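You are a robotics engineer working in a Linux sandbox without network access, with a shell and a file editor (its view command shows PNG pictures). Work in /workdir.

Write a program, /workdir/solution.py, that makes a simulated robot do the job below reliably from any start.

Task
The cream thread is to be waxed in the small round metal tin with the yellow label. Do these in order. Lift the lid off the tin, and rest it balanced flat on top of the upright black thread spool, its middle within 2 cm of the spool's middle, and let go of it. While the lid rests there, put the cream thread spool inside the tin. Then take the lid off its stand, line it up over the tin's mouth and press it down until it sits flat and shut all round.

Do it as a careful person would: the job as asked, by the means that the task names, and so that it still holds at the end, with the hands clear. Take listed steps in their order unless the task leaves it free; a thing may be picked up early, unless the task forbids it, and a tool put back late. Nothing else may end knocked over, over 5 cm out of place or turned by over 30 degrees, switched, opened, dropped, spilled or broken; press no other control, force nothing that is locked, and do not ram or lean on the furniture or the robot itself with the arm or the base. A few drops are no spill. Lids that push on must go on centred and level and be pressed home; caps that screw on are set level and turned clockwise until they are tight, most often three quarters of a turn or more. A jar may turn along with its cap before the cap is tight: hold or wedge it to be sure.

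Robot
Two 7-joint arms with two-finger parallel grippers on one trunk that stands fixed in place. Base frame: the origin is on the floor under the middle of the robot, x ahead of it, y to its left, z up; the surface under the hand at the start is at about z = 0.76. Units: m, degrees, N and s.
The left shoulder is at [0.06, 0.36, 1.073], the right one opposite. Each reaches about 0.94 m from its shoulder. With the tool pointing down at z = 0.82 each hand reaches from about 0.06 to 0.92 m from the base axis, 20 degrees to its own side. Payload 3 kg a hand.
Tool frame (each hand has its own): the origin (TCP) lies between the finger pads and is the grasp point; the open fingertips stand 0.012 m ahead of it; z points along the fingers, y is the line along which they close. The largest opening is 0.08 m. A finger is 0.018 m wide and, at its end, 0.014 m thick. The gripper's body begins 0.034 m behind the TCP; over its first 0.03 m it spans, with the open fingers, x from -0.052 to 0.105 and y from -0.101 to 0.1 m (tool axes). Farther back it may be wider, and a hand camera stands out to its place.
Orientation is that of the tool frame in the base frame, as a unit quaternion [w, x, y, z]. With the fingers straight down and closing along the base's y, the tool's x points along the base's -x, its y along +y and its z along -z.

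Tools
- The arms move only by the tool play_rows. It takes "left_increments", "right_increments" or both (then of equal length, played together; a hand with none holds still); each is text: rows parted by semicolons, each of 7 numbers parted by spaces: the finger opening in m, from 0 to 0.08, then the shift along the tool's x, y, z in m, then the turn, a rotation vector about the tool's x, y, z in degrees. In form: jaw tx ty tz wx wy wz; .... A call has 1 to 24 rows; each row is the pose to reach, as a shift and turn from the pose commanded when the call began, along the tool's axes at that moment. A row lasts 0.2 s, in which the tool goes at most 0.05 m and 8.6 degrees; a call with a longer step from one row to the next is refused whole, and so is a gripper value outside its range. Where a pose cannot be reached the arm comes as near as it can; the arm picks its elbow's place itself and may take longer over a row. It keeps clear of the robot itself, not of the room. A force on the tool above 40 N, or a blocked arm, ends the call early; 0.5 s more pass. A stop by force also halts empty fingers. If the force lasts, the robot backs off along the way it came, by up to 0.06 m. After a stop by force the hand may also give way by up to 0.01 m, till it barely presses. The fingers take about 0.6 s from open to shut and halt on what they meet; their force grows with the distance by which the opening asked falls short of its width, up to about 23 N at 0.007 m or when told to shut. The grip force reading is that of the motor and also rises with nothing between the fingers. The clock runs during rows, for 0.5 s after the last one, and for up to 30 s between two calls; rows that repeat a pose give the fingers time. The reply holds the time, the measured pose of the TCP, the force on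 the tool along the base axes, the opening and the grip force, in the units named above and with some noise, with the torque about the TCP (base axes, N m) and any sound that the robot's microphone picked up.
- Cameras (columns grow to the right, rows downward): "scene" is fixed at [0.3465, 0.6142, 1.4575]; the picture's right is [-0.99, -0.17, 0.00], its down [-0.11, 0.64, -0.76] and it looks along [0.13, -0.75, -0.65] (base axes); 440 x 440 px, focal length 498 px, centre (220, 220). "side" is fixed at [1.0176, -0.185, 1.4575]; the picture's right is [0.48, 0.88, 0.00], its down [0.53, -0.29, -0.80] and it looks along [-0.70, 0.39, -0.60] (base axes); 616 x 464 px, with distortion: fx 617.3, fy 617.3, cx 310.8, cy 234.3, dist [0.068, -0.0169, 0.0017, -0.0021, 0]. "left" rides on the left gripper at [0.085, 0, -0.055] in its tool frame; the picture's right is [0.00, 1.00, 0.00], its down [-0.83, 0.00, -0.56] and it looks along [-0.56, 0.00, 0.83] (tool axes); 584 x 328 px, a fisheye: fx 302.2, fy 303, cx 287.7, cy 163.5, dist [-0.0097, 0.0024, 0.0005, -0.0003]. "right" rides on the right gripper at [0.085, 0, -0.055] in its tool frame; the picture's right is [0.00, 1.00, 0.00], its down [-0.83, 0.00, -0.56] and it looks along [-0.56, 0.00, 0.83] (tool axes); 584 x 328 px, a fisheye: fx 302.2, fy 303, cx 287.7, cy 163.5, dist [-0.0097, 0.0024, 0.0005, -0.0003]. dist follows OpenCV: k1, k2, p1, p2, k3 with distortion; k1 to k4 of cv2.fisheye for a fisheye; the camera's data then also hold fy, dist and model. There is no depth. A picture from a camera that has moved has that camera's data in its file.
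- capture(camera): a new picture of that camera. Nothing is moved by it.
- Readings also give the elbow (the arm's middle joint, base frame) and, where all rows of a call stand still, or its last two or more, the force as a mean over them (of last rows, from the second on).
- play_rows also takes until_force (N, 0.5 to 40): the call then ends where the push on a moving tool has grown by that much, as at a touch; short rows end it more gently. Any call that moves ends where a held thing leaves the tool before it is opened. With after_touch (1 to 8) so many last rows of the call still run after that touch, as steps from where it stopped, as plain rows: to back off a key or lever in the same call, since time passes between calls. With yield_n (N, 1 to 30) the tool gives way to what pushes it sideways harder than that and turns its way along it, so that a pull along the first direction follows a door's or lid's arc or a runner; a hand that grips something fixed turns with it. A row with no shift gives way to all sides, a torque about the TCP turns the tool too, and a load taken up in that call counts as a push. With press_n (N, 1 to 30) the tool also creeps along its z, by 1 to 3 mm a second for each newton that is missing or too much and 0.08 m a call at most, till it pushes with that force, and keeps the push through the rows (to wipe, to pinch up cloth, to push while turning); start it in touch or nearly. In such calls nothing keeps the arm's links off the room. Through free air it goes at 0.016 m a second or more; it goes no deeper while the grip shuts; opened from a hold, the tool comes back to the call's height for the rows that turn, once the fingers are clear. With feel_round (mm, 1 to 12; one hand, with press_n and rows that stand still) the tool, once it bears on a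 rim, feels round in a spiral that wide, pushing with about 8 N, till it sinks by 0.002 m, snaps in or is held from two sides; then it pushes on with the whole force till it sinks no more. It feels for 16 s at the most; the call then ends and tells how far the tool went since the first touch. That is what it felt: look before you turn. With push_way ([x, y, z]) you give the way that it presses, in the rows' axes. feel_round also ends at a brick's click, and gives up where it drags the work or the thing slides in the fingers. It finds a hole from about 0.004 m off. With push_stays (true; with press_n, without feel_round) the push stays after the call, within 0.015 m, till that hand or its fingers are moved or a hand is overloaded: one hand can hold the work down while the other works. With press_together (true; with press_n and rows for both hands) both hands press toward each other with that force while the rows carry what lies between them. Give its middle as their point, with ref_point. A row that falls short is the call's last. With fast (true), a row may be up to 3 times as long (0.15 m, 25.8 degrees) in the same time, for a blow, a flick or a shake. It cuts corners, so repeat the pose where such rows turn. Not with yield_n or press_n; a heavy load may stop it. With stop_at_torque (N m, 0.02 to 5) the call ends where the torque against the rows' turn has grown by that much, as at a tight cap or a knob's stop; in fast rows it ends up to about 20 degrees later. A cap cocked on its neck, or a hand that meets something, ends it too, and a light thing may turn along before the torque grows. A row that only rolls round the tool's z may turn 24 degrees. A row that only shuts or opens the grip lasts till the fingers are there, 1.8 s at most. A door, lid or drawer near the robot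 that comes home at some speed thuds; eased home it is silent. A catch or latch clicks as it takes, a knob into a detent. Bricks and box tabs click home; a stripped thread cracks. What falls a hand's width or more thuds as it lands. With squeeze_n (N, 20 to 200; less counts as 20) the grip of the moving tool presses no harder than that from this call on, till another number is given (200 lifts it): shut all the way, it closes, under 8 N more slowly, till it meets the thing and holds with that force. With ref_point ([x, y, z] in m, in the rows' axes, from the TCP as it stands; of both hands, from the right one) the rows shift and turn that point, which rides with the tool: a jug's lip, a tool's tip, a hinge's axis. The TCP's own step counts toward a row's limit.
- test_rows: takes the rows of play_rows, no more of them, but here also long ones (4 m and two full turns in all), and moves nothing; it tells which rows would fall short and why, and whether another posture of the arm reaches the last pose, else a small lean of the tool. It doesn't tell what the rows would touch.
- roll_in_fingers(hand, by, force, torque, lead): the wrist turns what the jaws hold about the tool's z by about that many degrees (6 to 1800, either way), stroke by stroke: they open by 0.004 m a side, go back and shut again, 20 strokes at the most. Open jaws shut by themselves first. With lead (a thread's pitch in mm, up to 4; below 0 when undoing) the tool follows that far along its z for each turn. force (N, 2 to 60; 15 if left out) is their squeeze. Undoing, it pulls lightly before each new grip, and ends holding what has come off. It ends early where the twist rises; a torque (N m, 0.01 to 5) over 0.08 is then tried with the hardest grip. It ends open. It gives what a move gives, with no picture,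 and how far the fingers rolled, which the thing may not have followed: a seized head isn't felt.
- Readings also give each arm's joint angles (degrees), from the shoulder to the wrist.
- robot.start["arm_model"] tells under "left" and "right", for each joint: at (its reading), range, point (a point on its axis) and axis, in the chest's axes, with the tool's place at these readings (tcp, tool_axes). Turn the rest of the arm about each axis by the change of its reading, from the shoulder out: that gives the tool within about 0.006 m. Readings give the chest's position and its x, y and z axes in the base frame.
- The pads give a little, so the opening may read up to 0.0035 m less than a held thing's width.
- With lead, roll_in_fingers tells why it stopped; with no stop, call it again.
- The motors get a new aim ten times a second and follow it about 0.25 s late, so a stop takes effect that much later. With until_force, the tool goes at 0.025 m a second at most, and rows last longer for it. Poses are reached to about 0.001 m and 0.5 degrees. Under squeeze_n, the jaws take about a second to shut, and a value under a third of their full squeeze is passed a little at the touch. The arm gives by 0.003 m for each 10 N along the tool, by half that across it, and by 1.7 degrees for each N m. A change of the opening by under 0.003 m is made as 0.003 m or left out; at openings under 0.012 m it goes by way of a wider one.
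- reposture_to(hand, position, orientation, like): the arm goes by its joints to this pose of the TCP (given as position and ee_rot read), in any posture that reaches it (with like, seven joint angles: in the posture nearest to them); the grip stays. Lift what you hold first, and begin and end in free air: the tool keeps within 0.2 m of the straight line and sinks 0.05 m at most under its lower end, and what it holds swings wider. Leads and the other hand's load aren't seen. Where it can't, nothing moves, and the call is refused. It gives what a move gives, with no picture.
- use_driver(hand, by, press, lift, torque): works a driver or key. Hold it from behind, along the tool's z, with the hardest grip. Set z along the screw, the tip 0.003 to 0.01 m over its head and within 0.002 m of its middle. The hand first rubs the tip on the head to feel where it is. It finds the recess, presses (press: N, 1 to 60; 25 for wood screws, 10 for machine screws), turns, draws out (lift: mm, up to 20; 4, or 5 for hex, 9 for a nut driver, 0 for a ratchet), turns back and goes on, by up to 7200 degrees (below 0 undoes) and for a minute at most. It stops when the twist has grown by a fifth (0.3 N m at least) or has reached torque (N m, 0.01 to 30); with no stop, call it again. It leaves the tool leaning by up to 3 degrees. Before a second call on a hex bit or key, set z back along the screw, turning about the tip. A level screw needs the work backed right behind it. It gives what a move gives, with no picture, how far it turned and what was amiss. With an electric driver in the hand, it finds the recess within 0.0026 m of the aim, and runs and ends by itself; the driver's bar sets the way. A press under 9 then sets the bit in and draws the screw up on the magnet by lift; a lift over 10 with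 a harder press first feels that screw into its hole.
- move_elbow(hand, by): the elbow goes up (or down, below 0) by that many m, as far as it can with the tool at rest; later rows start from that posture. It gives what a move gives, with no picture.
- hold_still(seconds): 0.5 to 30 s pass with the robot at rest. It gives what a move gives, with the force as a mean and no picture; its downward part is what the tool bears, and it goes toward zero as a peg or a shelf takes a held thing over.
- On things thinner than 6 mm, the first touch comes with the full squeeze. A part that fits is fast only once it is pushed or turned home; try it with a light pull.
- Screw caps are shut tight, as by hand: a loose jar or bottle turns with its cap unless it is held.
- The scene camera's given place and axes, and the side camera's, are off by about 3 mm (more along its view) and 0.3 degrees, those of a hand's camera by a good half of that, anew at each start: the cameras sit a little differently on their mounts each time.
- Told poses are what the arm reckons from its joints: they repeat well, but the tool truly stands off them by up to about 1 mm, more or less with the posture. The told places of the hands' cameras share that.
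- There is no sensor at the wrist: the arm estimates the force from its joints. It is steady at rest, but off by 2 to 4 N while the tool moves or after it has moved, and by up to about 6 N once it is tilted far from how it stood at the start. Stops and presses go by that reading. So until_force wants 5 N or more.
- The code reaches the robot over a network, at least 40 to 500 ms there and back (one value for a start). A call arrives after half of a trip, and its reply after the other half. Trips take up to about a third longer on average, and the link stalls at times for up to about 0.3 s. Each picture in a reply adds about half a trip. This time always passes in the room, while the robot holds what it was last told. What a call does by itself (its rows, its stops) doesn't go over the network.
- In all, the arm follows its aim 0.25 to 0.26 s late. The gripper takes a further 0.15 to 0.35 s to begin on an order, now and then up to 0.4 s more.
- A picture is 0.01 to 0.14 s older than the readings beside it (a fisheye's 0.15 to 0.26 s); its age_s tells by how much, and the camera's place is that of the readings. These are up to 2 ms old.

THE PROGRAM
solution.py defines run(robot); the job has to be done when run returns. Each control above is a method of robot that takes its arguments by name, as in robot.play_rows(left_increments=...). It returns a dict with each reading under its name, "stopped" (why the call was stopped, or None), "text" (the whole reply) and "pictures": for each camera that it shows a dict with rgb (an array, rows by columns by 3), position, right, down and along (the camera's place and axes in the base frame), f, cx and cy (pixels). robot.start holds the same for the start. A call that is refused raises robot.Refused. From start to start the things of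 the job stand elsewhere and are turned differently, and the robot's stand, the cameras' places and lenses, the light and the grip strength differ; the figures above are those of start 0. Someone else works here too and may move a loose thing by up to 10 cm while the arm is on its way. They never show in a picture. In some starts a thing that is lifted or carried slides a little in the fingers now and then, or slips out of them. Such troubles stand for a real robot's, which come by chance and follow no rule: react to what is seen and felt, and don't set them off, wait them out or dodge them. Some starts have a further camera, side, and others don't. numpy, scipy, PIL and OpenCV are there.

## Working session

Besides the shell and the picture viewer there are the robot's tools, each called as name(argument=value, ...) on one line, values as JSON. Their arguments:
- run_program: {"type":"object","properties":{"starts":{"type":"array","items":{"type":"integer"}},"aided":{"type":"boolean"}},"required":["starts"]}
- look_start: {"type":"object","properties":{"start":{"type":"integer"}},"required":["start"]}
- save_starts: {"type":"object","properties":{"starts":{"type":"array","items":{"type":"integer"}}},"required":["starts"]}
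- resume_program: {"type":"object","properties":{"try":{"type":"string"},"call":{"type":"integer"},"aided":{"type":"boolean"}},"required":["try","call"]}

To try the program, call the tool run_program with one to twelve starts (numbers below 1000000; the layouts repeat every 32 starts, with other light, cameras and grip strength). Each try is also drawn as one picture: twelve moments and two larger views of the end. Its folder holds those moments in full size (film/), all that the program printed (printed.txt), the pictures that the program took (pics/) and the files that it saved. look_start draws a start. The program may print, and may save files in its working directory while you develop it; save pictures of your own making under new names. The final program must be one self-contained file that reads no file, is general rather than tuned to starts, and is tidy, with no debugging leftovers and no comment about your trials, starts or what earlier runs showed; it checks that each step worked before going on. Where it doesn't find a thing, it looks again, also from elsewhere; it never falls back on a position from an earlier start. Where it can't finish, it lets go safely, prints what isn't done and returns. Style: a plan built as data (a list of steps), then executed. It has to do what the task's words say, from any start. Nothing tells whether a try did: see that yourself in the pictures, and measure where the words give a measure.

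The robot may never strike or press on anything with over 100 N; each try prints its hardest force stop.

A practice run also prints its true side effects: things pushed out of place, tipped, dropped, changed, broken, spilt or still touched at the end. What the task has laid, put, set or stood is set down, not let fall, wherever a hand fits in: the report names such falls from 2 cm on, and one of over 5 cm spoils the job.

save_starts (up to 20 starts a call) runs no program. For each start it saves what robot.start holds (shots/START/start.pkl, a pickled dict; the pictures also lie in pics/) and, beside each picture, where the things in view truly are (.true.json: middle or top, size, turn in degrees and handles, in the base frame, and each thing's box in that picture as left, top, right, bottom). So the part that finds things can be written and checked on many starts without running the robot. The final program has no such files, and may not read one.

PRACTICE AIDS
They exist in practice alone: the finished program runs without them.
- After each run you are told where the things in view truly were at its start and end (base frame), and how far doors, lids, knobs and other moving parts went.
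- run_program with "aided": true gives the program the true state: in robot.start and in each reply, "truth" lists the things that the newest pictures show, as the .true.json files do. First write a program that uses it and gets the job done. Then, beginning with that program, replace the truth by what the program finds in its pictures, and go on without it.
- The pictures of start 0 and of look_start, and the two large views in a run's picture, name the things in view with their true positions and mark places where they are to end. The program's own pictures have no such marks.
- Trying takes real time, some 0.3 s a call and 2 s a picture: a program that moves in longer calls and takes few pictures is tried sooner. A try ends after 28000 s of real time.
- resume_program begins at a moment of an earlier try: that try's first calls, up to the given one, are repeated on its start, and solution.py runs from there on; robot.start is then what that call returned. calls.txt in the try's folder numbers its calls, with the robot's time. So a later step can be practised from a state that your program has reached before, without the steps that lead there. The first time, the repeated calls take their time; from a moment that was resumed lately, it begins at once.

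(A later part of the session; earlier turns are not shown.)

```bash
cd /workdir; cat src/a_head.py src/b_arm.py src/c_hand.py
```

```text
"""Wax the cream thread: lid onto the black spool, cream spool into the tin, lid pressed back on."""
import contextlib
import itertools
import re
from collections import Counter, namedtuple

import cv2
import numpy as np
from scipy.optimize import least_squares
from scipy.spatial.transform import Rotation

# Sizes of the things, in m.
TABLE = 0.76
TIN_R, TIN_H = 0.036, 0.071
LIP_R, LIP_Z, RIM_R, RIM_Z = 0.0293, -0.0018, 0.0368, 0.0016     # the mouth's inner and outer edge, from the tin's top
LID_R, LID_H, DOT_R = 0.0355, 0.0035, 0.0111
FACE_R = 0.0328         # the lid's grey face; the rim beyond it mirrors the bench
SPOOL_R, SPOOL_H = 0.014, 0.043
SPOOLS = ('black', 'cream', 'brown')
SHUT_H, LOOSE_H = 0.0754, 0.0766     # the lid's top over the bench, pressed home and merely laid on
LID_GRIP = 0.0075       # how far the fingertips reach under the top of the lid that they carry
MOUTH_DEPTH = 0.0165    # how far the fingers go into the tin with the spool between them
BENCH = ((0.1, 1.05), (-0.55, 0.6))

# Sizes of the gripper, in m.
OPEN, TIP, FINGER_HALF = 0.08, 0.012, 0.009
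HANDS = ('left', 'right')
CAMERA = np.array([0.085, 0.0, -0.055])
ASKEW = 12          # degrees of tilt, beyond which the lid leans on something
MOST_SLANT = 63     # degrees from straight down, beyond which a sighting is too rough
TRAVEL_Z = 0.95
PARKED = np.array([0.38, 0.54, 1.08])
MEETING = np.array([0.5, 0.0, 1.0])     # where the hands face each other to pass the lid
# The fingers' leans from straight down, each with its cost. They give more reach or room; below 0 the camera rises.
LEANS = {0: 0, 14: 14, 25: 25, 34: 34, -14: 55, -25: 60, -34: 70}
UP = np.array([0.0, 0.0, 1.0])

# The hand cameras sweep the bench along these lanes (y), stopping at these stations (x, lean).
SWEEP_LANES, SWEEP_STATIONS, SWEEP_Z = (0.06, 0.3), ((0.3, -15), (0.46, -8), (0.62, 5)), 1.0

Cylinder = namedtuple('Cylinder', 'xy radius top')
Stop = namedtuple('Stop', 'xy tip_z jaw ignoring headings', defaults=[()])
Stance = namedtuple('Stance', 'cost lean rot q')
Load = namedtuple('Load', 'name width origin height rot offset')
POLE = Cylinder(np.zeros(2), 0.035, 2.0)


class Setback(Exception):
    """A step did not work as it should have; `back_to` is an earlier step that has to be done again."""

    def __init__(self, message, back_to=None):
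        super().__init__(message)
        self.back_to = back_to


def at(xy, z):
    return np.array([xy[0], xy[1], z])


def heading(degrees):
    return np.array([np.cos(np.radians(degrees)), np.sin(np.radians(degrees)), 0.0])


def bearing(vector):
    return np.degrees(np.arctan2(vector[1], vector[0]))


def skew(azimuth, headings):
    """The angle from an azimuth to the nearest of the headings that are wanted, if any are."""
    return min((abs((azimuth - wanted + 180) % 360 - 180) for wanted in headings), default=0.0)


def distance(a, b):
    return float(np.hypot(a[0] - b[0], a[1] - b[1]))


def angle_between(rot, other):
    return np.degrees(Rotation.from_matrix(rot.T @ other).magnitude())


def tilt(normal):
    """How far a disc with this normal is from lying flat, either way up."""
    return np.degrees(np.arccos(min(1.0, abs(normal[2]))))


def orientation(azimuth, lean=0.0, camera_ahead=False):
    """Fingers leaning from straight down toward the azimuth; the camera trails unless it is put ahead."""
    turn = Rotation.from_euler('ZY', [azimuth, -lean], degrees=True).as_matrix()
    return turn @ np.diag([1.0, -1.0, -1.0] if camera_ahead else [-1.0, 1.0, -1.0])


def pinch_pose(xy, tip_z, rot):
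    """The TCP's place that puts the lowest pads over xy and the fingers' lowest edge at tip_z."""
    slope = rot[2, 0]
    pad = rot @ [-np.clip(slope / 0.17, -1, 1) * 0.0055, 0.0, 0.0085]
    return at(np.asarray(xy)[:2] - pad[:2], tip_z - TIP * rot[2, 2] + FINGER_HALF * abs(slope))


def look_pose(target, rot, height, angle):
    """The TCP's place at this height from which the camera sees the target `angle` degrees off the fingers."""
    angle = min(np.radians(angle), np.radians(MOST_SLANT - 10) + np.arcsin(rot[2, 0]))
    ray = rot @ [-np.sin(angle), 0.0, np.cos(angle)]
    offset = rot @ CAMERA
    return target - ray * (height + offset[2] - target[2]) / -ray[2] - offset


def tip_height(position, rot):
    return position[2] + TIP * rot[2, 2] - FINGER_HALF * abs(rot[2, 0])


# ---------------------------------------------------------------- arm geometry

def box_points(*spans):
    axes = [np.linspace(low, high, 2 + int((high - low) / 0.012)) for low, high in spans]
    return np.array(list(itertools.product(*axes)))


HAND_BODY = np.vstack([box_points((-0.032, 0.032), (-0.1, 0.1), (-0.1, -0.036)),
                       box_points((-0.052, -0.032), (-0.02, 0.02), (-0.075, -0.036)),
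                       box_points((0.032, 0.105), (-0.016, 0.016), (-0.08, -0.04))])


def hand_points(position, rot, jaw):
    """Points that outline the gripper with its fingers and camera."""
    fingers = [(x, side * (jaw / 2 + share * thick), z) for side in (-1, 1) for share in (0, 0.5, 1)
               for x in (-FINGER_HALF, FINGER_HALF)
               for z, thick in ((TIP, 0.014), (0.0, 0.016), (-0.012, 0.021), (-0.024, 0.026))]
    return position + np.vstack([HAND_BODY, fingers]) @ rot.T


def clearance(points, cylinders, radii=0.0):
    """The least distance from the points (or balls) to upright cylinders; below zero if they overlap."""
    least = 1.0
    for xy, radius, top in cylinders:
        beside = np.hypot(*(points[:, :2] - xy).T) - radius
        above = points[:, 2] - top
        gap = np.where((beside > 0) & (above > 0), np.hypot(beside, above), np.maximum(beside, above))
        least = min(least, float(np.min(gap - radii)))
    return least


class Arm:
    """Kinematics and rough shape of one arm, from the robot's own model."""

    EASY = np.radians([0, 0, 0, 115, 0, 60, -45])
    STARTS = ((0, 0, 0), (0, -60, -70), (0, 60, 70), (0, -60, 70), (0, 60, -70), (60, 40, 0), (-60, -40, 0))
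    MOST_BENT = np.radians(161)     # an elbow bent further brings the wrist up against the upper arm

    def __init__(self, start, name):
        model, chest = start['arm_model'][name], np.array(start['chest position'])
        self.zero, self.limits = np.radians(model['at']), np.radians(model['range'])
        self.limits[3, 1] = min(self.limits[3, 1], self.MOST_BENT)
        self.points, self.tcp = np.array(model['point']) + chest, np.array(model['tcp']) + chest
        self.axes = np.array(model['axis']) / np.linalg.norm(model['axis'], axis=1)[:, None]
        self.rot = Rotation.from_matrix(np.array(model['tool_axes']).T).as_matrix()
        self.base = self.points[0]

    def forward(self, q):
        rot, shift, points, axes = np.eye(3), np.zeros(3), [], []
        turns = Rotation.from_rotvec(self.axes * (q - self.zero)[:, None]).as_matrix()
        for point, axis, turn in zip(self.points, self.axes, turns):
            points.append(rot @ point + shift)
            axes.append(rot @ axis)
            shift, rot = shift + rot @ (point - turn @ point), rot @ turn
        return rot @ self.tcp + shift, rot @ self.rot, np.array(points), np.array(axes)

    def solve(self, position, rot, q):
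        """Joint angles near q that give the pose, or None."""
        middle, half = self.limits.mean(1), np.diff(self.limits).ravel() / 2
        for k in range(40):
            tcp, now, points, axes = self.forward(q)
            error = np.r_[position - tcp, 0.3 * Rotation.from_matrix(rot @ now.T).as_rotvec()]
            if k > 8 and np.linalg.norm(error) < 3e-4:
                return q
            jacobian = np.vstack([np.cross(axes, tcp - points).T, 0.3 * axes.T])
            inverse = jacobian.T @ np.linalg.inv(jacobian @ jacobian.T + 1e-4 * np.eye(6))
            ease = -0.3 * ((q - middle) / half) ** 5 * (k < 30)
            step = inverse @ error + (np.eye(7) - inverse @ jacobian) @ ease
            q = np.clip(q + step * min(1.0, 0.5 / (np.abs(step).max() + 1e-9)), *self.limits.T)
        return None

    def slack(self, q):
        """Degrees to the nearest joint limit; a nearly straight elbow counts as a limit."""
        return np.degrees(min(np.min(q - self.limits[:, 0]), np.min(self.limits[:, 1] - q), q[3] - 0.6))

    def strain(self, q):
        return 0.03 * np.degrees(np.abs(q - self.EASY)[[0, 1, 2, 4, 6]]).sum() + max(0.0, 25 - self.slack(q))

    def posture(self, position, rot):
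        """The easiest posture that reaches the pose with the elbow up, or None."""
        wrist = position - 0.207 * rot[:, 2] - self.base
        if np.linalg.norm(wrist) > 0.81:
            return None
        turn = self.axes[0, 2] * bearing(wrist)
        seeds = [self.EASY + np.radians([turn - elbow, -abs(elbow) / 2, elbow, 0, swing, 0, roll])
                 for elbow, swing, roll in self.STARTS]
        found = [self.solve(position, rot, seed) for seed in seeds]
        found = [q for q in found if q is not None and self.slack(q) > 5 and self.forward(q)[2][3, 2] > 1.05]
        return min(found, key=self.strain, default=None)

    def balls(self, q):
        """Centres and radii of balls that cover the arm from the shoulder to the gripper's flange."""
        tcp, rot, points, axes = self.forward(q)
        shoulder, elbow, wrist, plate = points[1], points[3], points[4], points[4] + 0.08 * axes[5]
        links = [(shoulder, elbow, 0.09), (elbow, wrist, 0.075), ((elbow + wrist) / 2 + 0.06 * axes[5], plate, 0.055),
                 (tcp - 0.13 * rot[:, 2], tcp - 0.25 * rot[:, 2], 0.055)]
        centres = np.vstack([np.linspace(a, b, 6) for a, b, _ in links])
        return centres, np.repeat([radius for _, _, radius in links], 6)


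def between(balls, others):
    gaps = np.linalg.norm(balls[0][:, None] - others[0][None], axis=2)
    return float(np.min(gaps - balls[1][:, None] - others[1][None]))


# ---------------------------------------------------------------- moving

class Link:
    """Passes calls to the robot and keeps its newest readings and the sounds that it has heard."""

    def __init__(self, robot):
        self.robot, self.readings, self.sounds = robot, dict(robot.start), []

    def call(self, control, **arguments):
        try:
            reply = getattr(self.robot, control)(**arguments)
        except self.robot.Refused as refusal:
            raise Setback(f'{control} was refused: {refusal}')
        self.readings.update(reply)
        for line in re.findall(r'heard.*', reply['text']):
            self.sounds += re.findall(r'pop|snap', line)
        return reply


class Hand:
    """One arm with its gripper. It keeps the commanded pose, since rows are counted from there."""

    def __init__(self, link, name):
        self.link, self.name = link, name
        self.arm = Arm(link.robot.start, name)
        self.side = 1 if name == 'left' else -1
        position, rot = PARKED * [1, self.side, 1], orientation(0)
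        self.parking = position, rot, self.arm.posture(position, rot)
        self.jaw, self.parked = OPEN, False
        self.load = None                # what the fingers carry
        self.way_out = np.zeros(3)      # the shift that frees the fingers from a tight place
        self.aim = None                 # the pose to which it last travelled
        self.doubts = []                # such poses from which something has gone wrong
        self.mount = None               # correction of the camera's place, once it is measured
        self.adopt_pose()

    def read(self, key):
        return np.array(self.link.readings[f'{self.name}_{key}'])

    @property
    def gap(self):
        return float(self.read('finger_gap'))

    @property
    def joints(self):
        return np.radians(self.read('joint angles'))

    def doubt(self, position, rot):
        """A cost for poses like those from which something has gone wrong."""
        return sum(8 * max(0.0, 1 - angle_between(rot, doubted) / 45)
                   for place, doubted in self.doubts if distance(place, position) < 0.12)

    def meeting_pose(self, lean, depth):
        """The pose and posture that face the other hand, with the fingers this deep over an upright lid's rim."""
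        facing = Rotation.from_euler('x', -90 * self.side, degrees=True).as_matrix()
        rot = orientation(135 - 90 * self.side, lean)
        position = MEETING + facing @ pinch_pose(np.zeros(2), LID_H / 2 - depth, rot)
        q = self.arm.posture(position, facing @ rot)
        if q is None:
            raise Setback(f'the {self.name} hand cannot face the other')
        return position, facing @ rot, q

    def adopt_pose(self):
        self.position = self.read('position')
        self.rot = Rotation.from_quat(np.roll(self.read('ee_rot'), -1)).as_matrix()

    def move(self, position=None, rot=None, jaw=None, pace=0.04, dwell=0, **options):
        """Goes straight to a pose, at most `pace` a row. Returns why it stopped early, or None."""
        position = self.position if position is None else np.asarray(position, float)
        rot = self.rot if rot is None else rot
        self.jaw, self.parked = self.jaw if jaw is None else jaw, False
        while True:
            shift = self.rot.T @ (position - self.position)
            turn = Rotation.from_matrix(self.rot.T @ rot).as_rotvec(degrees=True)
            count = int(np.ceil(max(1, np.linalg.norm(shift) / pace - 1e-6, np.linalg.norm(turn) / 8)))
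            shares = np.minimum(np.arange(1, count + dwell + 1) / count, 1)[:24]
            rows = '; '.join(' '.join(f'{v:.5f}' for v in (self.jaw, *(s * shift), *(s * turn))) for s in shares)
            stopped = self.link.call('play_rows', **{f'{self.name}_increments': rows}, **options)['stopped']
            if stopped:
                self.adopt_pose()
                return stopped
            self.position = self.position + self.rot @ (shares[-1] * shift)
            self.rot = self.rot @ Rotation.from_rotvec(shares[-1] * turn, degrees=True).as_matrix()
            if shares[-1] == 1:
                return None

    def go(self, position=None, rot=None, slack=0.006, **options):
        """A move that has to arrive, to within the slack."""
        stopped = self.move(position, rot, **options)
        self.check_hold()
        if stopped:
            raise Setback(f'the {self.name} hand was stopped: {stopped}')
        miss = np.linalg.norm(self.read('position') - self.position)
        if miss > 0.006:
            self.adopt_pose()
        if miss > slack:
            raise Setback(f'the {self.name} hand fell short of its place')

    def go_near(self, position, rot=None):
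        """A move to a place to look from, which need not be met exactly."""
        self.go(position, rot, slack=0.05)

    def check_hold(self):
        if self.load and self.gap < self.load.width - 0.0045:
            raise Setback(f'the {self.load.name} has slipped out of the fingers')

    def rise(self, height):
        if self.position[2] < height - 0.002:
            self.go(at(self.position, height), slack=0.04)

    def land(self, position, sideways=0.0015):
        """Comes down on a place from just above, and anew while the arm settles too far off it."""
        allowance = np.zeros(3)
        for _ in range(5):
            self.go(position + allowance + 0.004 * UP, pace=0.02)
            self.go(position + allowance)
            miss = self.read('position') - position
            if abs(miss[2]) < 0.00035 and np.hypot(*miss[:2]) < sideways:
                return
            allowance = np.clip(allowance - 0.6 * miss, -0.001, 0.001)

    def touch(self, depth):
        """Feels down by at most `depth`. Returns the fingertips' height at a touch that is felt twice, or None."""
        floor, felt = self.position - depth * UP, np.inf
        while self.move(floor, pace=0.002, until_force=5):
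            height = tip_height(self.position, self.rot)
            if height > felt - 0.0005:
                return felt
            felt = height
        return None

    def set_jaw(self, jaw, **options):
        self.move(jaw=jaw, dwell=3, **options)
        return self.gap

    def swing(self, position, rot, q):
        """Goes by the joints to a pose in free air."""
        self.parked = False
        quaternion = np.roll(Rotation.from_matrix(rot).as_quat(), 1)
        stopped = self.link.call('reposture_to', hand=self.name, position=position.tolist(),
                                 orientation=quaternion.tolist(), like=np.degrees(q).tolist())['stopped']
        self.adopt_pose()
        if stopped or np.linalg.norm(self.position - position) > 0.01:
            raise Setback(f'the {self.name} arm did not get there: {stopped}')

    def park(self):
        if not self.parked:
            self.rise(TRAVEL_Z)
            self.swing(*self.parking)
            self.parked = True

    def travel(self, position, rot, q, jaw):
        """Goes to a pose in free air with a posture like q, by way of the parking place if it must."""
        self.aim = position, rot
        self.rise(TRAVEL_Z)
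        near = self.arm.solve(position, rot, q)
        q = q if near is None else near
        try:
            self.swing(position, rot, q)
        except Setback:
            self.park()
            self.swing(position, rot, q)
        self.go(position, rot, jaw=jaw, dwell=3 * (jaw != self.jaw))

    def let_go(self):
        """Puts back what the fingers carry, opens them and draws them out."""
        load, self.load = self.load, None
        if load:
            self.link.call('hold_still', seconds=2)     # time for the fingers to shut, if they have lost it
        if load and self.gap > load.width - 0.01:
            if self.rot[2, 2] > load.rot[2, 2] + 0.3:
                self.swing(at(load.origin, TRAVEL_Z), load.rot, self.joints)
            if distance(self.position, load.origin) > 0.01:
                self.move(at(self.position, max(self.position[2], load.height)))
                self.move(at(load.origin, self.position[2]), load.rot)
            self.move(at(self.position, min(self.position[2], load.origin[2] + 0.012)), pace=0.02)
            self.touch(max(0.0, self.position[2] - load.origin[2] - 0.001))
        if self.jaw == 0 and self.gap > 0.01:
            self.set_jaw(min(OPEN, self.gap + 0.012))
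        if self.way_out.any():
            self.move(self.position + self.way_out, pace=0.02)
            self.way_out = np.zeros(3)

    def look(self):
        """A view from the hand's camera, once the arm has settled."""
        self.link.call('hold_still', seconds=0.5)
        self.check_hold()
        return View(self.link.call('capture', camera=self.name)['pictures'][self.name], self.mount)
```

```bash
cd /workdir; cat src/e_job.py
```

```text
# ---------------------------------------------------------------- the job

class Job:
    """What is known of the things, and the steps that work on them."""

    def __init__(self, robot):
        self.link = Link(robot)
        self.hands = [Hand(self.link, name) for name in HANDS]
        self.places = {}                # the middle of each thing's top, by name
        self.table = TABLE
        self.spool_axis = 0.0           # the heading of the cream spool, if it lies on its side
        self.lid_normal = UP            # the way that the lid's top faces
        self.gauger = None              # the hand that felt the height of the shut lid

    @property
    def lid_fast(self):
        """The lid pops as it leaves its seat and snaps as it takes again."""
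        return self.link.sounds[-1:] != ['pop']

    @property
    def lid_stand(self):
        """The name of what the lid lies flat on, if that is the tin or the black spool."""
        for name, radius in (('tin', TIN_R), ('black', SPOOL_R)):
            if name in self.places and self.lid_normal[2] > 0.9:
                offset = self.places['lid'] - self.places[name]
                if np.hypot(*offset[:2]) < radius and abs(offset[2] - 0.004) < 0.012:
                    return name
        return None

    # ------------------------------------------------------------ looking

    def observe(self, hand):
        """Takes a picture with the hand's camera and notes the things that stand in it."""
        view = hand.look()
        seen = find_things(view, self.table, self.lid_fast)
        if hand.load:
            seen.pop(hand.load.name, None)
        for name, other in itertools.permutations(SPOOLS, 2):     # a half-hidden spool may look like another
            if name in seen and other in self.places and distance(seen[name], self.places[other]) < SPOOL_R:
                del seen[name]
        if 'lid' in seen:
            self.lid_normal = UP
            if seen['lid'][2] > self.table + TIN_H:
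                seen['tin'] = at(seen['lid'], self.table + TIN_H)
        self.places.update(seen)
        if hand.load is None:
            self.note_fallen(view, 'lid' in seen)
        elif hand.load.name == 'lid':
            self.follow_lid(hand, view)

    def note_fallen(self, view, dot_seen):
        """Looks for the cream spool and the lid as they may lie after a fall, unless they are known to stand."""
        spool = 'cream' not in self.places and find_lying_spool(view, self.table)
        if spool:
            self.places['cream'], self.spool_axis = spool[0] + SPOOL_R * UP, spool[1]
        if not self.lid_fast and ('lid' not in self.places or dot_seen and self.lid_stand is None):
            leaning = (find_leaning_lid(view, self.table, self.places[name]) for name in SPOOLS if name in self.places)
            lid = next(filter(None, leaning), None) or find_fallen_lid(view, self.table)
            if lid and (not dot_seen or tilt(lid[1]) > ASKEW):
                self.places['lid'], self.lid_normal = lid

    def follow_lid(self, hand, view):
        """Notes where the lid sits in the fingers, if the view shows it."""
        tcp = hand.read('position')
        top = tcp + hand.rot @ hand.load.offset
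        dot = find_dot(view, top[2])
        if dot is not None and np.linalg.norm(dot - top) < 0.02:
            hand.load = hand.load._replace(offset=hand.rot.T @ (dot - tcp))

    def outlooks(self):
        """Poses for a search: above where the hands are, then along lanes over the whole bench."""
        for hand in self.hands:
            if hand.aim and not hand.parked:
                yield [(hand, at(hand.position + back * hand.rot[:, 0], SWEEP_Z), hand.rot) for back in (0.0, 0.12)]
        for lane, hand in itertools.product(SWEEP_LANES, self.hands):
            yield [(hand, np.array([x, hand.side * lane, SWEEP_Z]), orientation(0, lean)) for x, lean in SWEEP_STATIONS]

    def look_for(self, *names):
        """Searches with the hand cameras till the named things are seen. Returns those that are not."""
        for outlooks in self.outlooks():
            if all(name in self.places for name in names):
                break
            for hand, position, rot in outlooks:
                q = hand.arm.posture(position, rot)
                if q is not None:
                    self.take_turn(hand).travel(position, rot, q, jaw=0.0)
                    self.observe(hand)
        return [name for name in names if name not in self.places]

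    def search(self, *names):
        missing = self.look_for(*names)
        if missing:
            raise Setback(f'not found: {", ".join(missing)}')

    def sight(self, hand, name, within=0.02):
        """Where the thing is now; it is a setback if it is not about where it was."""
        before, home = self.places.pop(name), hand.position
        self.observe(hand)
        for aside in (0.02, -0.02):
            if name not in self.places:
                hand.go_near(home + aside * hand.rot[:, 1] + 0.02 * UP)
                self.observe(hand)
                hand.go_near(home)
        if name not in self.places:
            raise Setback(f'the {name} is no longer where it was')
        if np.linalg.norm(self.places[name] - before) > within:
            raise Setback(f'the {name} has moved')
        return self.places[name]

    def calibrate(self, hand, name):
        """Measures how the camera sits on the hand, from several views of one thing."""
        rot, place, sightings = hand.rot, self.places[name], []
        for roll, above, angle in ((0, 0.01, 46), (-40, 0.04, 40), (-40, 0.09, 22), (40, 0.09, 22), (40, 0.02, 44)):
            turned = rot @ Rotation.from_euler('z', roll, degrees=True).as_matrix()
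            position = look_pose(place, turned, self.carry_height(turned) + above, angle)
            q = hand.arm.solve(position, turned, hand.joints)
            if q is not None and hand.arm.slack(q) > 3:
                hand.go(position, turned)
                view = hand.look()
                point = find_things(view, self.table, self.lid_fast).get(name)
                if point is not None and np.linalg.norm(point - place) < 0.008:
                    sightings.append((view, point))
        hand.go(at(place, max(hand.position[2], self.carry_height(rot) + 0.02)), rot)
        if len(sightings) >= 3:
            hand.mount = fit_mount(sightings)

    # ------------------------------------------------------------ choosing how to reach

    def room(self, position, rot, jaw, ignoring):
        """How far the hand in this pose keeps from the things, and its body from the bench."""
        radii = {'tin': TIN_R, 'lid': LID_R}
        obstacles = [Cylinder(place[:2], radii.get(name, SPOOL_R), place[2])
                     for name, place in self.places.items() if name not in ignoring]
        points = hand_points(position, rot, jaw)
        return min(clearance(points, obstacles), points[:len(HAND_BODY), 2].min() - self.table)

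    def carry_height(self, rot):
        """The TCP's height at which the whole hand passes over the tin."""
        return self.table + SHUT_H + 0.014 - hand_points(np.zeros(3), rot, OPEN)[:, 2].min()

    def stance(self, hand, lean, stop, before):
        """The best orientation for a grip at this stop; it follows on from the stance before, if there is one."""
        options = []
        for azimuth in range(-170, 181, 10):
            rot = orientation(azimuth, lean)
            position = pinch_pose(stop.xy, stop.tip_z, rot)
            room = self.room(position, rot, stop.jaw, stop.ignoring)
            turn = 0 if before is None else angle_between(before.rot, rot)
            if room > 0.003 and turn < 100 and skew(azimuth, stop.headings) < 35:
                cost = (1500 * max(0.0, 0.015 - room) + 0.08 * abs(azimuth) + 0.03 * turn + hand.doubt(position, rot)
                        + 0.04 * skew(azimuth, stop.headings) ** 2)
                options.append((cost, position, rot))
        for cost, position, rot in sorted(options, key=lambda option: option[0]):
            q = hand.arm.posture(position, rot) if before is None else hand.arm.solve(position, rot, before.q)
            if q is None or hand.arm.slack(q) < 8:
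                continue
            over = [look_pose(at(stop.xy, stop.tip_z), rot, height, 22) for height in (stop.tip_z + 0.08, TRAVEL_Z)]
            if all(hand.arm.solve(place, rot, q) is not None for place in (*over, at(position, stop.tip_z + 0.1))):
                return Stance(cost + hand.arm.strain(q), lean, rot, q)
        return None

    def reach(self, *stops, hands=None, favourite=None):
        """The hand and its stance at each stop, with one lean for all so that a carried thing stays level."""
        options = []
        for lean, hand in itertools.product(LEANS, hands or self.hands):
            if any(cost < LEANS[lean] for cost, _, _ in options):
                break
            stances = []
            for stop in stops:
                stances.append(self.stance(hand, lean, stop, stances[-1] if stances else None))
                if stances[-1] is None:
                    break
            else:
                cost = np.mean([stance.cost for stance in stances]) + LEANS[lean] + 4 * (hand.mount is None)
                options.append((cost + 30 * (favourite not in (None, hand)), hand, stances))
        if not options:
            raise Setback('neither hand can reach there')
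        return min(options, key=lambda option: option[0])[1:]

    def take_turn(self, hand):
        """Parks the other hand, so that this one has the bench to itself."""
        for other in self.hands:
            if other is not hand:
                other.park()
        return hand

    def approach(self, hand, stance, name, jaw):
        """Comes over a thing, looking from high up and again from close by. Returns its place."""
        self.take_turn(hand).travel(look_pose(self.places[name], stance.rot, TRAVEL_Z, 22), stance.rot, stance.q, jaw)
        place = self.sight(hand, name, 0.03)
        if hand.mount is None and self.gauger:
            self.calibrate(hand, name)
        angle = np.clip(22 - stance.lean, 16, 38) if name == 'lid' and not self.lid_stand else 38
        hand.go_near(look_pose(place, stance.rot, max(self.carry_height(stance.rot), place[2] + 0.06), angle))
        return self.sight(hand, name)

    def descend(self, hand, stop, above):
        """Brings the fingertips straight down to this far above the stop, if there is still room for the hand."""
        goal = pinch_pose(stop.xy, stop.tip_z, hand.rot)
        if self.room(goal, hand.rot, stop.jaw, stop.ignoring) < 0.001:
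            raise Setback('something has come in the way')
        hand.go(at(goal, hand.position[2]))
        hand.way_out = (above + 0.03) * UP
        hand.go(goal + above * UP, pace=0.005, until_force=10)

    def pick_up(self, hand, name, height):
        """Lifts the thing that the fingers have closed on."""
        offset = hand.rot.T @ (self.places.pop(name) - hand.read('position')) * [1, 0, 1]
        hand.load, hand.way_out = Load(name, hand.gap, hand.position, height, hand.rot, offset), np.zeros(3)
        hand.go(at(hand.position, height))

    # ------------------------------------------------------------ opening the tin

    def top_stop(self):
        return Stop(self.places['lid'], self.table + SHUT_H, 0.0, ('lid', 'tin'))

    def over_lid(self):
        """Brings a hand with shut fingers over the lid, the one that gauged it if that can be."""
        self.search('lid', 'tin')
        hand, (stance,) = self.reach(self.top_stop(), favourite=self.gauger)
        return hand, self.approach(hand, stance, 'lid', 0.0)

    def gauge_tin(self):
        """Feels the height of the shut lid: the measure for all grips, and for the lid when it is back."""
        self.search('lid', 'tin', 'black', 'cream')
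        hand, _ = self.over_lid()
        self.descend(hand, self.top_stop(), 0.015)
        height = hand.touch(0.03)
        hand.let_go()
        if height is None:
            raise Setback('the fingers did not meet the lid')
        self.table, self.gauger = height - SHUT_H, hand

    def hold_poses(self, azimuth):
        """The poses of the hand that holds the tin from one side and of the one that pinches its lid."""
        tin, pull_rot = self.places['tin'], orientation(azimuth + 180, 42)
        return ((at(tin - 0.008 * heading(azimuth), self.table + 0.061), orientation(azimuth, 63, camera_ahead=True)),
                (pinch_pose(tin, self.table + TIN_H, pull_rot), pull_rot))

    def hold_room(self, azimuth):
        (hold, hold_rot), pull = self.hold_poses(azimuth)
        way_in = [(hold - back * heading(azimuth), hold_rot) for back in (0.0, 0.025, 0.05)]
        return min(self.room(*pose, OPEN, ('tin', 'lid')) for pose in (*way_in, pull))

    def hold_plan(self):
        """Which hand holds the tin, toward which azimuth, and the postures of both arms."""
        options = []
        for (holder, puller), azimuth in itertools.product((self.hands, self.hands[::-1]), range(-135, 136, 15)):
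            room, (hold, pull) = self.hold_room(azimuth), self.hold_poses(azimuth)
            hold_q = holder.arm.posture(*hold) if room > 0.003 else None
            pull_q = puller.arm.posture(*pull) if hold_q is not None else None
            if pull_q is None:
                continue
            holding, pulling = holder.arm.balls(hold_q), puller.arm.balls(pull_q)
            space = min(between(holding, pulling), between(holding, puller.arm.balls(puller.parking[2])) - 0.05,
                        *(clearance(centres, [POLE], radii) for centres, radii in (holding, pulling)))
            if space > 0.02:
                cost = (holder.arm.strain(hold_q) + puller.arm.strain(pull_q)
                        + holder.doubt(*hold) + puller.doubt(*pull) + 30 * max(0.0, 0.2 - heading(azimuth)[0])
                        + 300 * max(0.0, 0.08 - space) + 1500 * max(0.0, 0.012 - room))
                options.append((cost, holder, puller, azimuth, hold_q, pull_q))
        if not options:
            raise Setback('there is no room to hold the tin')
        return min(options, key=lambda option: option[0])[1:]

    def loosen_lid(self):
        """One hand holds the tin down while the other pulls the lid out of its seat and leaves it lying on it."""
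        _, lid = self.over_lid()
        holder, puller, azimuth, hold_q, pull_q = self.hold_plan()
        (hold, hold_rot), (_, pull_rot) = self.hold_poses(azimuth)
        toward = heading(azimuth)

        self.take_turn(holder).travel(at(hold - 0.05 * toward, TRAVEL_Z + 0.01), hold_rot, hold_q, OPEN)
        self.sight(holder, 'lid')
        holder.go(hold - 0.05 * toward + 0.05 * UP)
        self.sight(holder, 'lid', 0.012)
        if self.hold_room(azimuth) < 0:
            raise Setback('something has come in the way')
        holder.go(hold - 0.045 * toward, until_force=10)
        self.sight(holder, 'lid', 0.012)
< truncated lines 283-289 >
...045)
        puller.way_out = 0.07 * toward + 0.07 * UP
        puller.go(over + 0.015 * (toward + UP))
        puller.go(over)
        self.pull_lid(puller, lid)
        for hand in (puller, holder):
            hand.let_go()
            hand.park()
        if self.lid_fast:
            raise Setback('the lid did not come loose')

    def pull_lid(self, hand, lid):
        """Feels for the lid's top, pinches its rim and pulls till it pops."""
        top = hand.touch(0.014)
        if top is None:
            raise Setback('the fingers did not meet the lid')
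        hand.go(hand.position + 0.005 * UP)
        hand.set_jaw(OPEN)
        seat = pinch_pose(lid, top - 0.0038, hand.rot)
        hand.land(seat)
        hand.set_jaw(0.0, squeeze_n=200)
        for lift in (0.007, 0.015):
            if self.lid_fast and hand.gap > 0.06:
                hand.move(seat + lift * UP, pace=0.0015, dwell=2)
        if hand.gap > 0.06:
            hand.move(seat + 0.004 * UP, pace=0.004)
        hand.set_jaw(OPEN)
        hand.go(hand.position + 0.012 * UP)

    # ------------------------------------------------------------ moving the lid

    def lid_stop(self, stand):
        """Where the fingertips are when they hold the lid on the tin or on the black spool."""
        height = {'tin': LOOSE_H - 0.005, 'black': SPOOL_H + LID_H - LID_GRIP}[stand]
        return Stop(self.places[stand], self.table + height, OPEN, ('lid', stand))

    def outlook(self, hand, name, rot):
        """The TCP's place from which the camera sees the thing while the lid hangs beside it, over the bench."""
        over = look_pose(self.places[name], rot, self.carry_height(rot) + 0.01, 26)
        aside = {'tin': 0.072, 'black': 0.05}[name] * rot[:, 1]
        return min(over - aside, over + aside,
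                   key=lambda place: (hand.arm.posture(place, rot) is None, distance(place, hand.position)))

    def taking_stop(self):
        """Where the fingertips are when they grip the lid as it lies now; a leaning lid is taken where it is level."""
        lid, normal = self.places['lid'], self.lid_normal
        if self.lid_stand:
            return self.lid_stop(self.lid_stand)._replace(xy=lid)
        uphill = bearing(-normal * normal[2])
        headings = () if tilt(normal) <= ASKEW else (uphill,) if tilt(normal) > 35 else (uphill, uphill + 180)
        return Stop(lid, max(self.table, lid[2] - LID_GRIP), OPEN, ('lid',), headings)

    def grip_lid(self, hand, stance):
        """Closes the fingers on the lid's rim."""
        normal = self.lid_normal
        lid = self.approach(hand, stance, 'lid', OPEN)
        if normal @ self.lid_normal < 0.9 or (tilt(normal) > ASKEW) != (tilt(self.lid_normal) > ASKEW):
            raise Setback('the lid lies another way than it seemed')
        stop = self.taking_stop()
        tip_z = stop.tip_z
        self.descend(hand, stop, 0.012)
        if not self.lid_stand and not stop.headings:
            tip_z = (hand.touch(0.018) or tip_z) + 0.0003
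        for higher in (0.0, 0.0008, 0.0016):
            hand.land(pinch_pose(lid, tip_z + higher, hand.rot))
            if hand.set_jaw(0.0, squeeze_n=20) < 0.0703 or self.lid_stand != 'tin':
                break
            hand.set_jaw(OPEN)
        if not 0.064 < hand.gap < 0.0706:
            raise Setback('the lid is not in the grip')

    def take_lid(self, target):
        """Lifts the lid from where it lies. Returns the hand and its stance for the target."""
        on_tin = self.lid_stand == 'tin'
        if on_tin and self.lid_fast:
            self.loosen_lid()
        hand, (taking, laying) = self.reach(self.taking_stop(), self.lid_stop(target))
        self.grip_lid(hand, taking)
        self.pick_up(hand, 'lid', self.carry_height(hand.rot))
        if on_tin:
            hand.go_near(self.outlook(hand, 'tin', hand.rot))
            self.sight(hand, 'tin', np.inf)     # it must not have come up with the lid
        return hand, laying

    def level_lid(self):
        """Finds the lid and its stands. If it has fallen against something, draws it away so that it lies flat."""
        self.search('lid', 'tin', 'black')
        if tilt(self.lid_normal) <= ASKEW:
            return
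        hand, (stance,) = self.reach(self.taking_stop())
        self.grip_lid(hand, stance)
        lid, normal = self.places.pop('lid'), self.lid_normal
        away = (0.02 + 2 * LID_R * (1 - abs(normal[2]))) * heading(bearing(normal * normal[2]))
        hand.go(hand.position + 0.002 * UP)
        hand.go(hand.position + away, pace=0.005, until_force=10)
        hand.let_go()
        hand.go_near(look_pose(lid + away, hand.rot, TRAVEL_Z, 22))
        self.observe(hand)
        self.search('lid')
        if tilt(self.lid_normal) > ASKEW:
            raise Setback('the lid still lies askew')

    def passing_plan(self):
        """The hand that takes the upturned lid and the one that lays it on the tin, each with its stance."""
        options = []
        for giver, taker in (self.hands, self.hands[::-1]):
            with contextlib.suppress(Setback):
                _, (taking,) = self.reach(self.taking_stop(), hands=[giver])
                _, (laying,) = self.reach(self.lid_stop('tin'), hands=[taker])
                cost = taking.cost + laying.cost + 2 * LEANS[taking.lean] + LEANS[laying.lean]
                options.append((cost, giver, taking, taker, laying))
        if not options:
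            raise Setback('the hands cannot pass the lid on to the tin')
        return min(options, key=lambda option: option[0])[1:]

    def turn_lid(self):
        """Passes the upturned lid from hand to hand. Returns the one that has it then, and its stance for the tin."""
        giver, taking, taker, laying = self.passing_plan()
        self.grip_lid(giver, taking)
        self.pick_up(giver, 'lid', self.carry_height(giver.rot))
        giver.travel(*giver.meeting_pose(taking.lean, LID_H), 0.0)
        position, rot, q = taker.meeting_pose(laying.lean, LID_GRIP)
        back = np.array([0.0, 0.08 * taker.side, 0.0])
        taker.travel(position + back, rot, q, OPEN)
        taker.way_out = back
        giver.go()
        taker.go(position, pace=0.01, until_force=10)
        if not 0.064 < taker.set_jaw(0.0, squeeze_n=20) < 0.0706:
            raise Setback('the lid is not in the grip of the other hand')
        stop = self.lid_stop('tin')
        origin = pinch_pose(stop.xy, self.table + TIN_H + 0.002, laying.rot)
        offset = laying.rot.T @ (at(stop.xy, LID_GRIP) - pinch_pose(stop.xy, 0.0, laying.rot))
        taker.load = Load('lid', taker.gap, origin, self.carry_height(laying.rot), laying.rot, offset)
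        taker.way_out, giver.way_out, giver.load = np.zeros(3), -back, None
        giver.let_go()
        giver.park()
        taker.travel(at(self.outlook(taker, 'tin', laying.rot), TRAVEL_Z), laying.rot, laying.q, 0.0)
        self.lid_normal = UP
        return taker, laying

    def rest_lid(self):
        """Lays the lid flat on the black spool."""
        self.level_lid()
        if self.lid_normal[2] < 0:
            self.lay_lid()
        hand, laying = self.take_lid('black')
        hand.go_near(self.outlook(hand, 'black', laying.rot), laying.rot)
        top = self.sight(hand, 'black', 0.03) + LID_H * UP
        rest = top - hand.rot @ hand.load.offset
        hand.go(at(rest, self.carry_height(hand.rot)))
        hand.go(rest + 0.008 * UP, pace=0.005, until_force=10)
        touched = hand.touch(0.014)
        hand.check_hold()
        if touched is None:
            raise Setback('the lid did not come down on the black spool')
        hand.load, hand.way_out = None, 0.03 * UP
        hand.go(hand.position + 0.001 * UP)
        hand.let_go()
        self.places['lid'] = top
        hand.go_near(look_pose(top, hand.rot, self.carry_height(hand.rot) + 0.02, 38))
        self.sight(hand, 'lid', 0.009)

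    def lay_lid(self):
        """Lays the lid on the tin's mouth, centred and without pressing it."""
        self.level_lid()
        hand, laying = self.take_lid('tin') if self.lid_normal[2] > 0 else self.turn_lid()
        outlook = self.outlook(hand, 'tin', laying.rot)
        hand.go_near(outlook, laying.rot)
        top = at(self.sight(hand, 'tin', 0.03), self.table + LOOSE_H)
        rest = top + 0.002 * UP - hand.rot @ hand.load.offset
        rest[2] += max(0.0, self.table + TIN_H + 0.002 - tip_height(rest, hand.rot))
        hand.go(at(rest, self.carry_height(hand.rot)))
        hand.land(rest, sideways=0.0007)
        hand.load, hand.way_out = None, 0.02 * UP
        hand.let_go()
        self.places['lid'] = top
        hand.go_near(outlook)
        if distance(self.sight(hand, 'lid'), top) > 0.0022:
            raise Setback('the lid lies off centre')

    def press_lid(self):
        """Drives the lid home with a firm push in its middle, and feels that it sits as low as it did all round."""
        hand, lid = self.over_lid()
        if self.lid_stand != 'tin':
            raise Setback('the lid is not on the tin', back_to=Job.lay_lid)
        shut = self.table + SHUT_H
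        give = 0.003 + 0.018 * distance(lid, hand.arm.base) ** 2     # the arm is softer the farther it reaches
        self.descend(hand, self.top_stop(), 0.012)
        for depth in (give, 1.5 * give):
            if not self.lid_fast:
                hand.move(pinch_pose(lid, shut - depth, hand.rot), pace=(0.012 + depth) / 2, dwell=3)
                hand.go(pinch_pose(lid, shut + 0.012, hand.rot), dwell=2)
        if not self.lid_fast:
            raise Setback('the lid did not snap shut', back_to=Job.lay_lid)
        heights = []
        for azimuth in (0, 120, 240):
            hand.go(pinch_pose(lid + 0.02 * heading(azimuth), shut + 0.005, hand.rot))
            heights.append(hand.touch(0.009))
            hand.go(at(hand.position, hand.position[2] + 0.006))
        if None in heights or max(heights) > shut + 0.0008:
            raise Setback('the lid has caught without going home', back_to=Job.lay_lid)

    # ------------------------------------------------------------ the cream spool

    def mouth_stop(self):
        return Stop(self.places['tin'], self.table + TIN_H - MOUTH_DEPTH, 0.031, ('tin',))

    def spool_stop(self):
        """Where the fingertips are when they hold the cream spool: by its top, or across it if it lies."""
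        spool = self.places['cream']
        if spool[2] > self.table + 0.035:
            return Stop(spool, spool[2] - 0.009, 0.052, ('cream',))
        return Stop(spool, self.table + 0.009, 0.052, ('cream',), (self.spool_axis, self.spool_axis + 180))

    def lower_spool(self):
        """Takes the cream spool, lowers it as far into the tin as the fingers go, and frees it there."""
        hand, (taking, lowering) = self.reach(self.spool_stop(), self.mouth_stop())
        self.approach(hand, taking, 'cream', 0.052)
        stop = self.spool_stop()
        if skew(bearing(hand.rot[:, 0]), stop.headings) > 40:
            raise Setback('the cream spool lies another way than it seemed')
        self.descend(hand, stop, 0.0)
        if not 0.012 < hand.set_jaw(0.0, squeeze_n=20) < 0.031:
            raise Setback('the cream spool is not in the grip')
        height = hand.position[2] + TIN_H + 0.015
        self.pick_up(hand, 'cream', height)
        hand.go_near(look_pose(self.places['tin'], lowering.rot, height, 27), lowering.rot)
        self.sight(hand, 'tin', 0.03)
        self.descend(hand, self.mouth_stop(), MOUTH_DEPTH + 0.002)
        hand.move(hand.position - (MOUTH_DEPTH + 0.002) * UP, pace=0.003, until_force=7)
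        hand.check_hold()
        if tip_height(hand.position, hand.rot) > self.table + TIN_H - 0.003:
            raise Setback('the cream spool does not go into the tin')
        hand.set_jaw(0.031)
        if hand.set_jaw(0.0) > 0.005:
            hand.set_jaw(0.034)
            hand.go(hand.position + 0.012 * UP, pace=0.004)
            if hand.set_jaw(0.0) > 0.005:
                raise Setback('the cream spool has stayed between the fingers')
        hand.load = None
        self.leave_tin(hand)

    def feel_for_spool(self):
        """Feels whether the cream spool, which is nowhere to be seen, lies under the wax already."""
        hand, (stance,) = self.reach(self.mouth_stop())
        self.approach(hand, stance, 'tin', 0.0)
        self.descend(hand, self.mouth_stop(), MOUTH_DEPTH)
        felt = hand.touch(TIN_H - 0.021)
        self.leave_tin(hand)
        if felt is None:
            raise Setback('the cream spool is neither on the bench nor in the tin')

    def leave_tin(self, hand):
        hand.way_out = np.zeros(3)
        hand.go(at(hand.position, self.carry_height(hand.rot)), pace=0.02)

    def load_tin(self):
        """Puts the cream spool in the open tin while the lid rests on the black spool."""
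        self.search('tin', 'black', 'lid')
        if self.lid_stand != 'black':
            raise Setback('the lid is not on the black spool', back_to=Job.rest_lid)
        if self.look_for('cream'):
            self.feel_for_spool()
        else:
            self.lower_spool()

    # ------------------------------------------------------------ ending

    def let_go(self):
        for hand in sorted(self.hands, key=lambda hand: (hand.load is not None, -hand.position[2])):
            with contextlib.suppress(Setback):
                (self.take_turn(hand) if hand.load else hand).let_go()

    def recover(self):
        """After a setback: lets go safely, and takes against the poses that led to it."""
        for hand in self.hands:
            if hand.aim and not hand.parked:
                hand.doubts.append(hand.aim)
        self.let_go()

    def clear_hands(self):
        self.let_go()
        for hand in sorted(self.hands, key=lambda hand: -hand.position[2]):
            hand.park()


Step = namedtuple('Step', 'name action')

PLAN = [
    Step('find and gauge the tin', Job.gauge_tin),
    Step('pull the lid loose', Job.loosen_lid),
    Step('rest the lid on the black spool', Job.rest_lid),
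    Step('put the cream spool in the tin', Job.load_tin),
    Step('lay the lid on the tin', Job.lay_lid),
    Step('press the lid shut', Job.press_lid),
    Step('take the hands away', Job.clear_hands),
]
TRIES = 8


def run(robot):
    job, setbacks, index = Job(robot), Counter(), 0
    while index < len(PLAN):
        step = PLAN[index]
        try:
            step.action(job)
            print(f'done: {step.name}')
            index += 1
        except Setback as setback:
            print(f'{step.name}: {setback}')
            job.recover()
            setbacks[step] += 1
            index = [planned.action for planned in PLAN].index(setback.back_to or step.action)
            if setbacks[step] >= TRIES:
                print('not done: ' + '; '.join(planned.name for planned in PLAN[index:]))
                with contextlib.suppress(Setback):
                    job.clear_hands()
                return
```

```bash
cd /workdir; ls runs/041_start19; cat runs/041_start19/printed.txt | tail -30; grep -n "slip\|left the tool" runs/041_start19/log.txt | head; cat dev/falltest.py; sed -n 278,292p src/e_job.py
```

```text
calls.txt
film
film.png
log.txt
pics
printed.txt
rec.jsonl
solution.py
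trace.txt
69:    STOP stopped in row 1 (left hand): the held thing left the tool; the commanded pose is now the 
70:lay the lid on the tin: the lid has slipped out of the fingers
import sys; args=sys.argv[1:]; sys.argv=sys.argv[:1]
exec(open('dev/plantest.py').read().split("if __name__")[0])
import multiprocessing as mp
def ok(job,*stops,**k):
    try: return str(job.reach(*stops,**k)[1][0].lean)
    except Setback: return 'X'
def one(s):
    job=layout(s); rng=np.random.default_rng(s); P=job.places; out=''
    n=0
    while n<12:
        p=P['tin']+(P['black']-P['tin'])*rng.uniform(-.1,1.2)+rng.normal(0,.05,3)
        if distance(p,P['tin'])<.074 or any(distance(p,P[k])<.052 for k in SPOOLS if k in P): continue
        if min([distance(p,P['tin'])-.072]+[distance(p,P[k])-.05 for k in SPOOLS if k in P])>.02: continue
        n+=1; P['lid']=at(p,.7635)
        a=ok(job,job.taking_stop(),job.lid_stop('black')); out+=' '+a+('' if a!='X' else '/'+ok(job,job.taking_stop())+'(%.0f)'%(1000*distance(p,P['tin'])))
    return '%2d %s %s%s'%(s,P['tin'][:2].round(2),P['black'][:2].round(2),out)
with mp.Pool(2) as p:
    for r in p.imap(one,range(20)): print(r,flush=True)
        self.sight(holder, 'lid', 0.012)
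        if self.hold_room(azimuth) < 0:
            raise Setback('something has come in the way')
        holder.go(hold - 0.045 * toward, until_force=10)
        self.sight(holder, 'lid', 0.012)
        holder.way_out = -0.05 * toward
        holder.go(hold, pace=0.005, until_force=10)
        if not 0.068 < holder.set_jaw(0.0, squeeze_n=200) < 0.075:
            raise Setback('the tin is not in the grip')

        over = pinch_pose(lid, self.table + SHUT_H + 0.008, pull_rot)
        puller.travel(at(over + 0.09 * toward, TRAVEL_Z + 0.01), pull_rot, pull_q, 0.045)
        puller.way_out = 0.07 * toward + 0.07 * UP
        puller.go(over + 0.015 * (toward + UP))
        puller.go(over)
```

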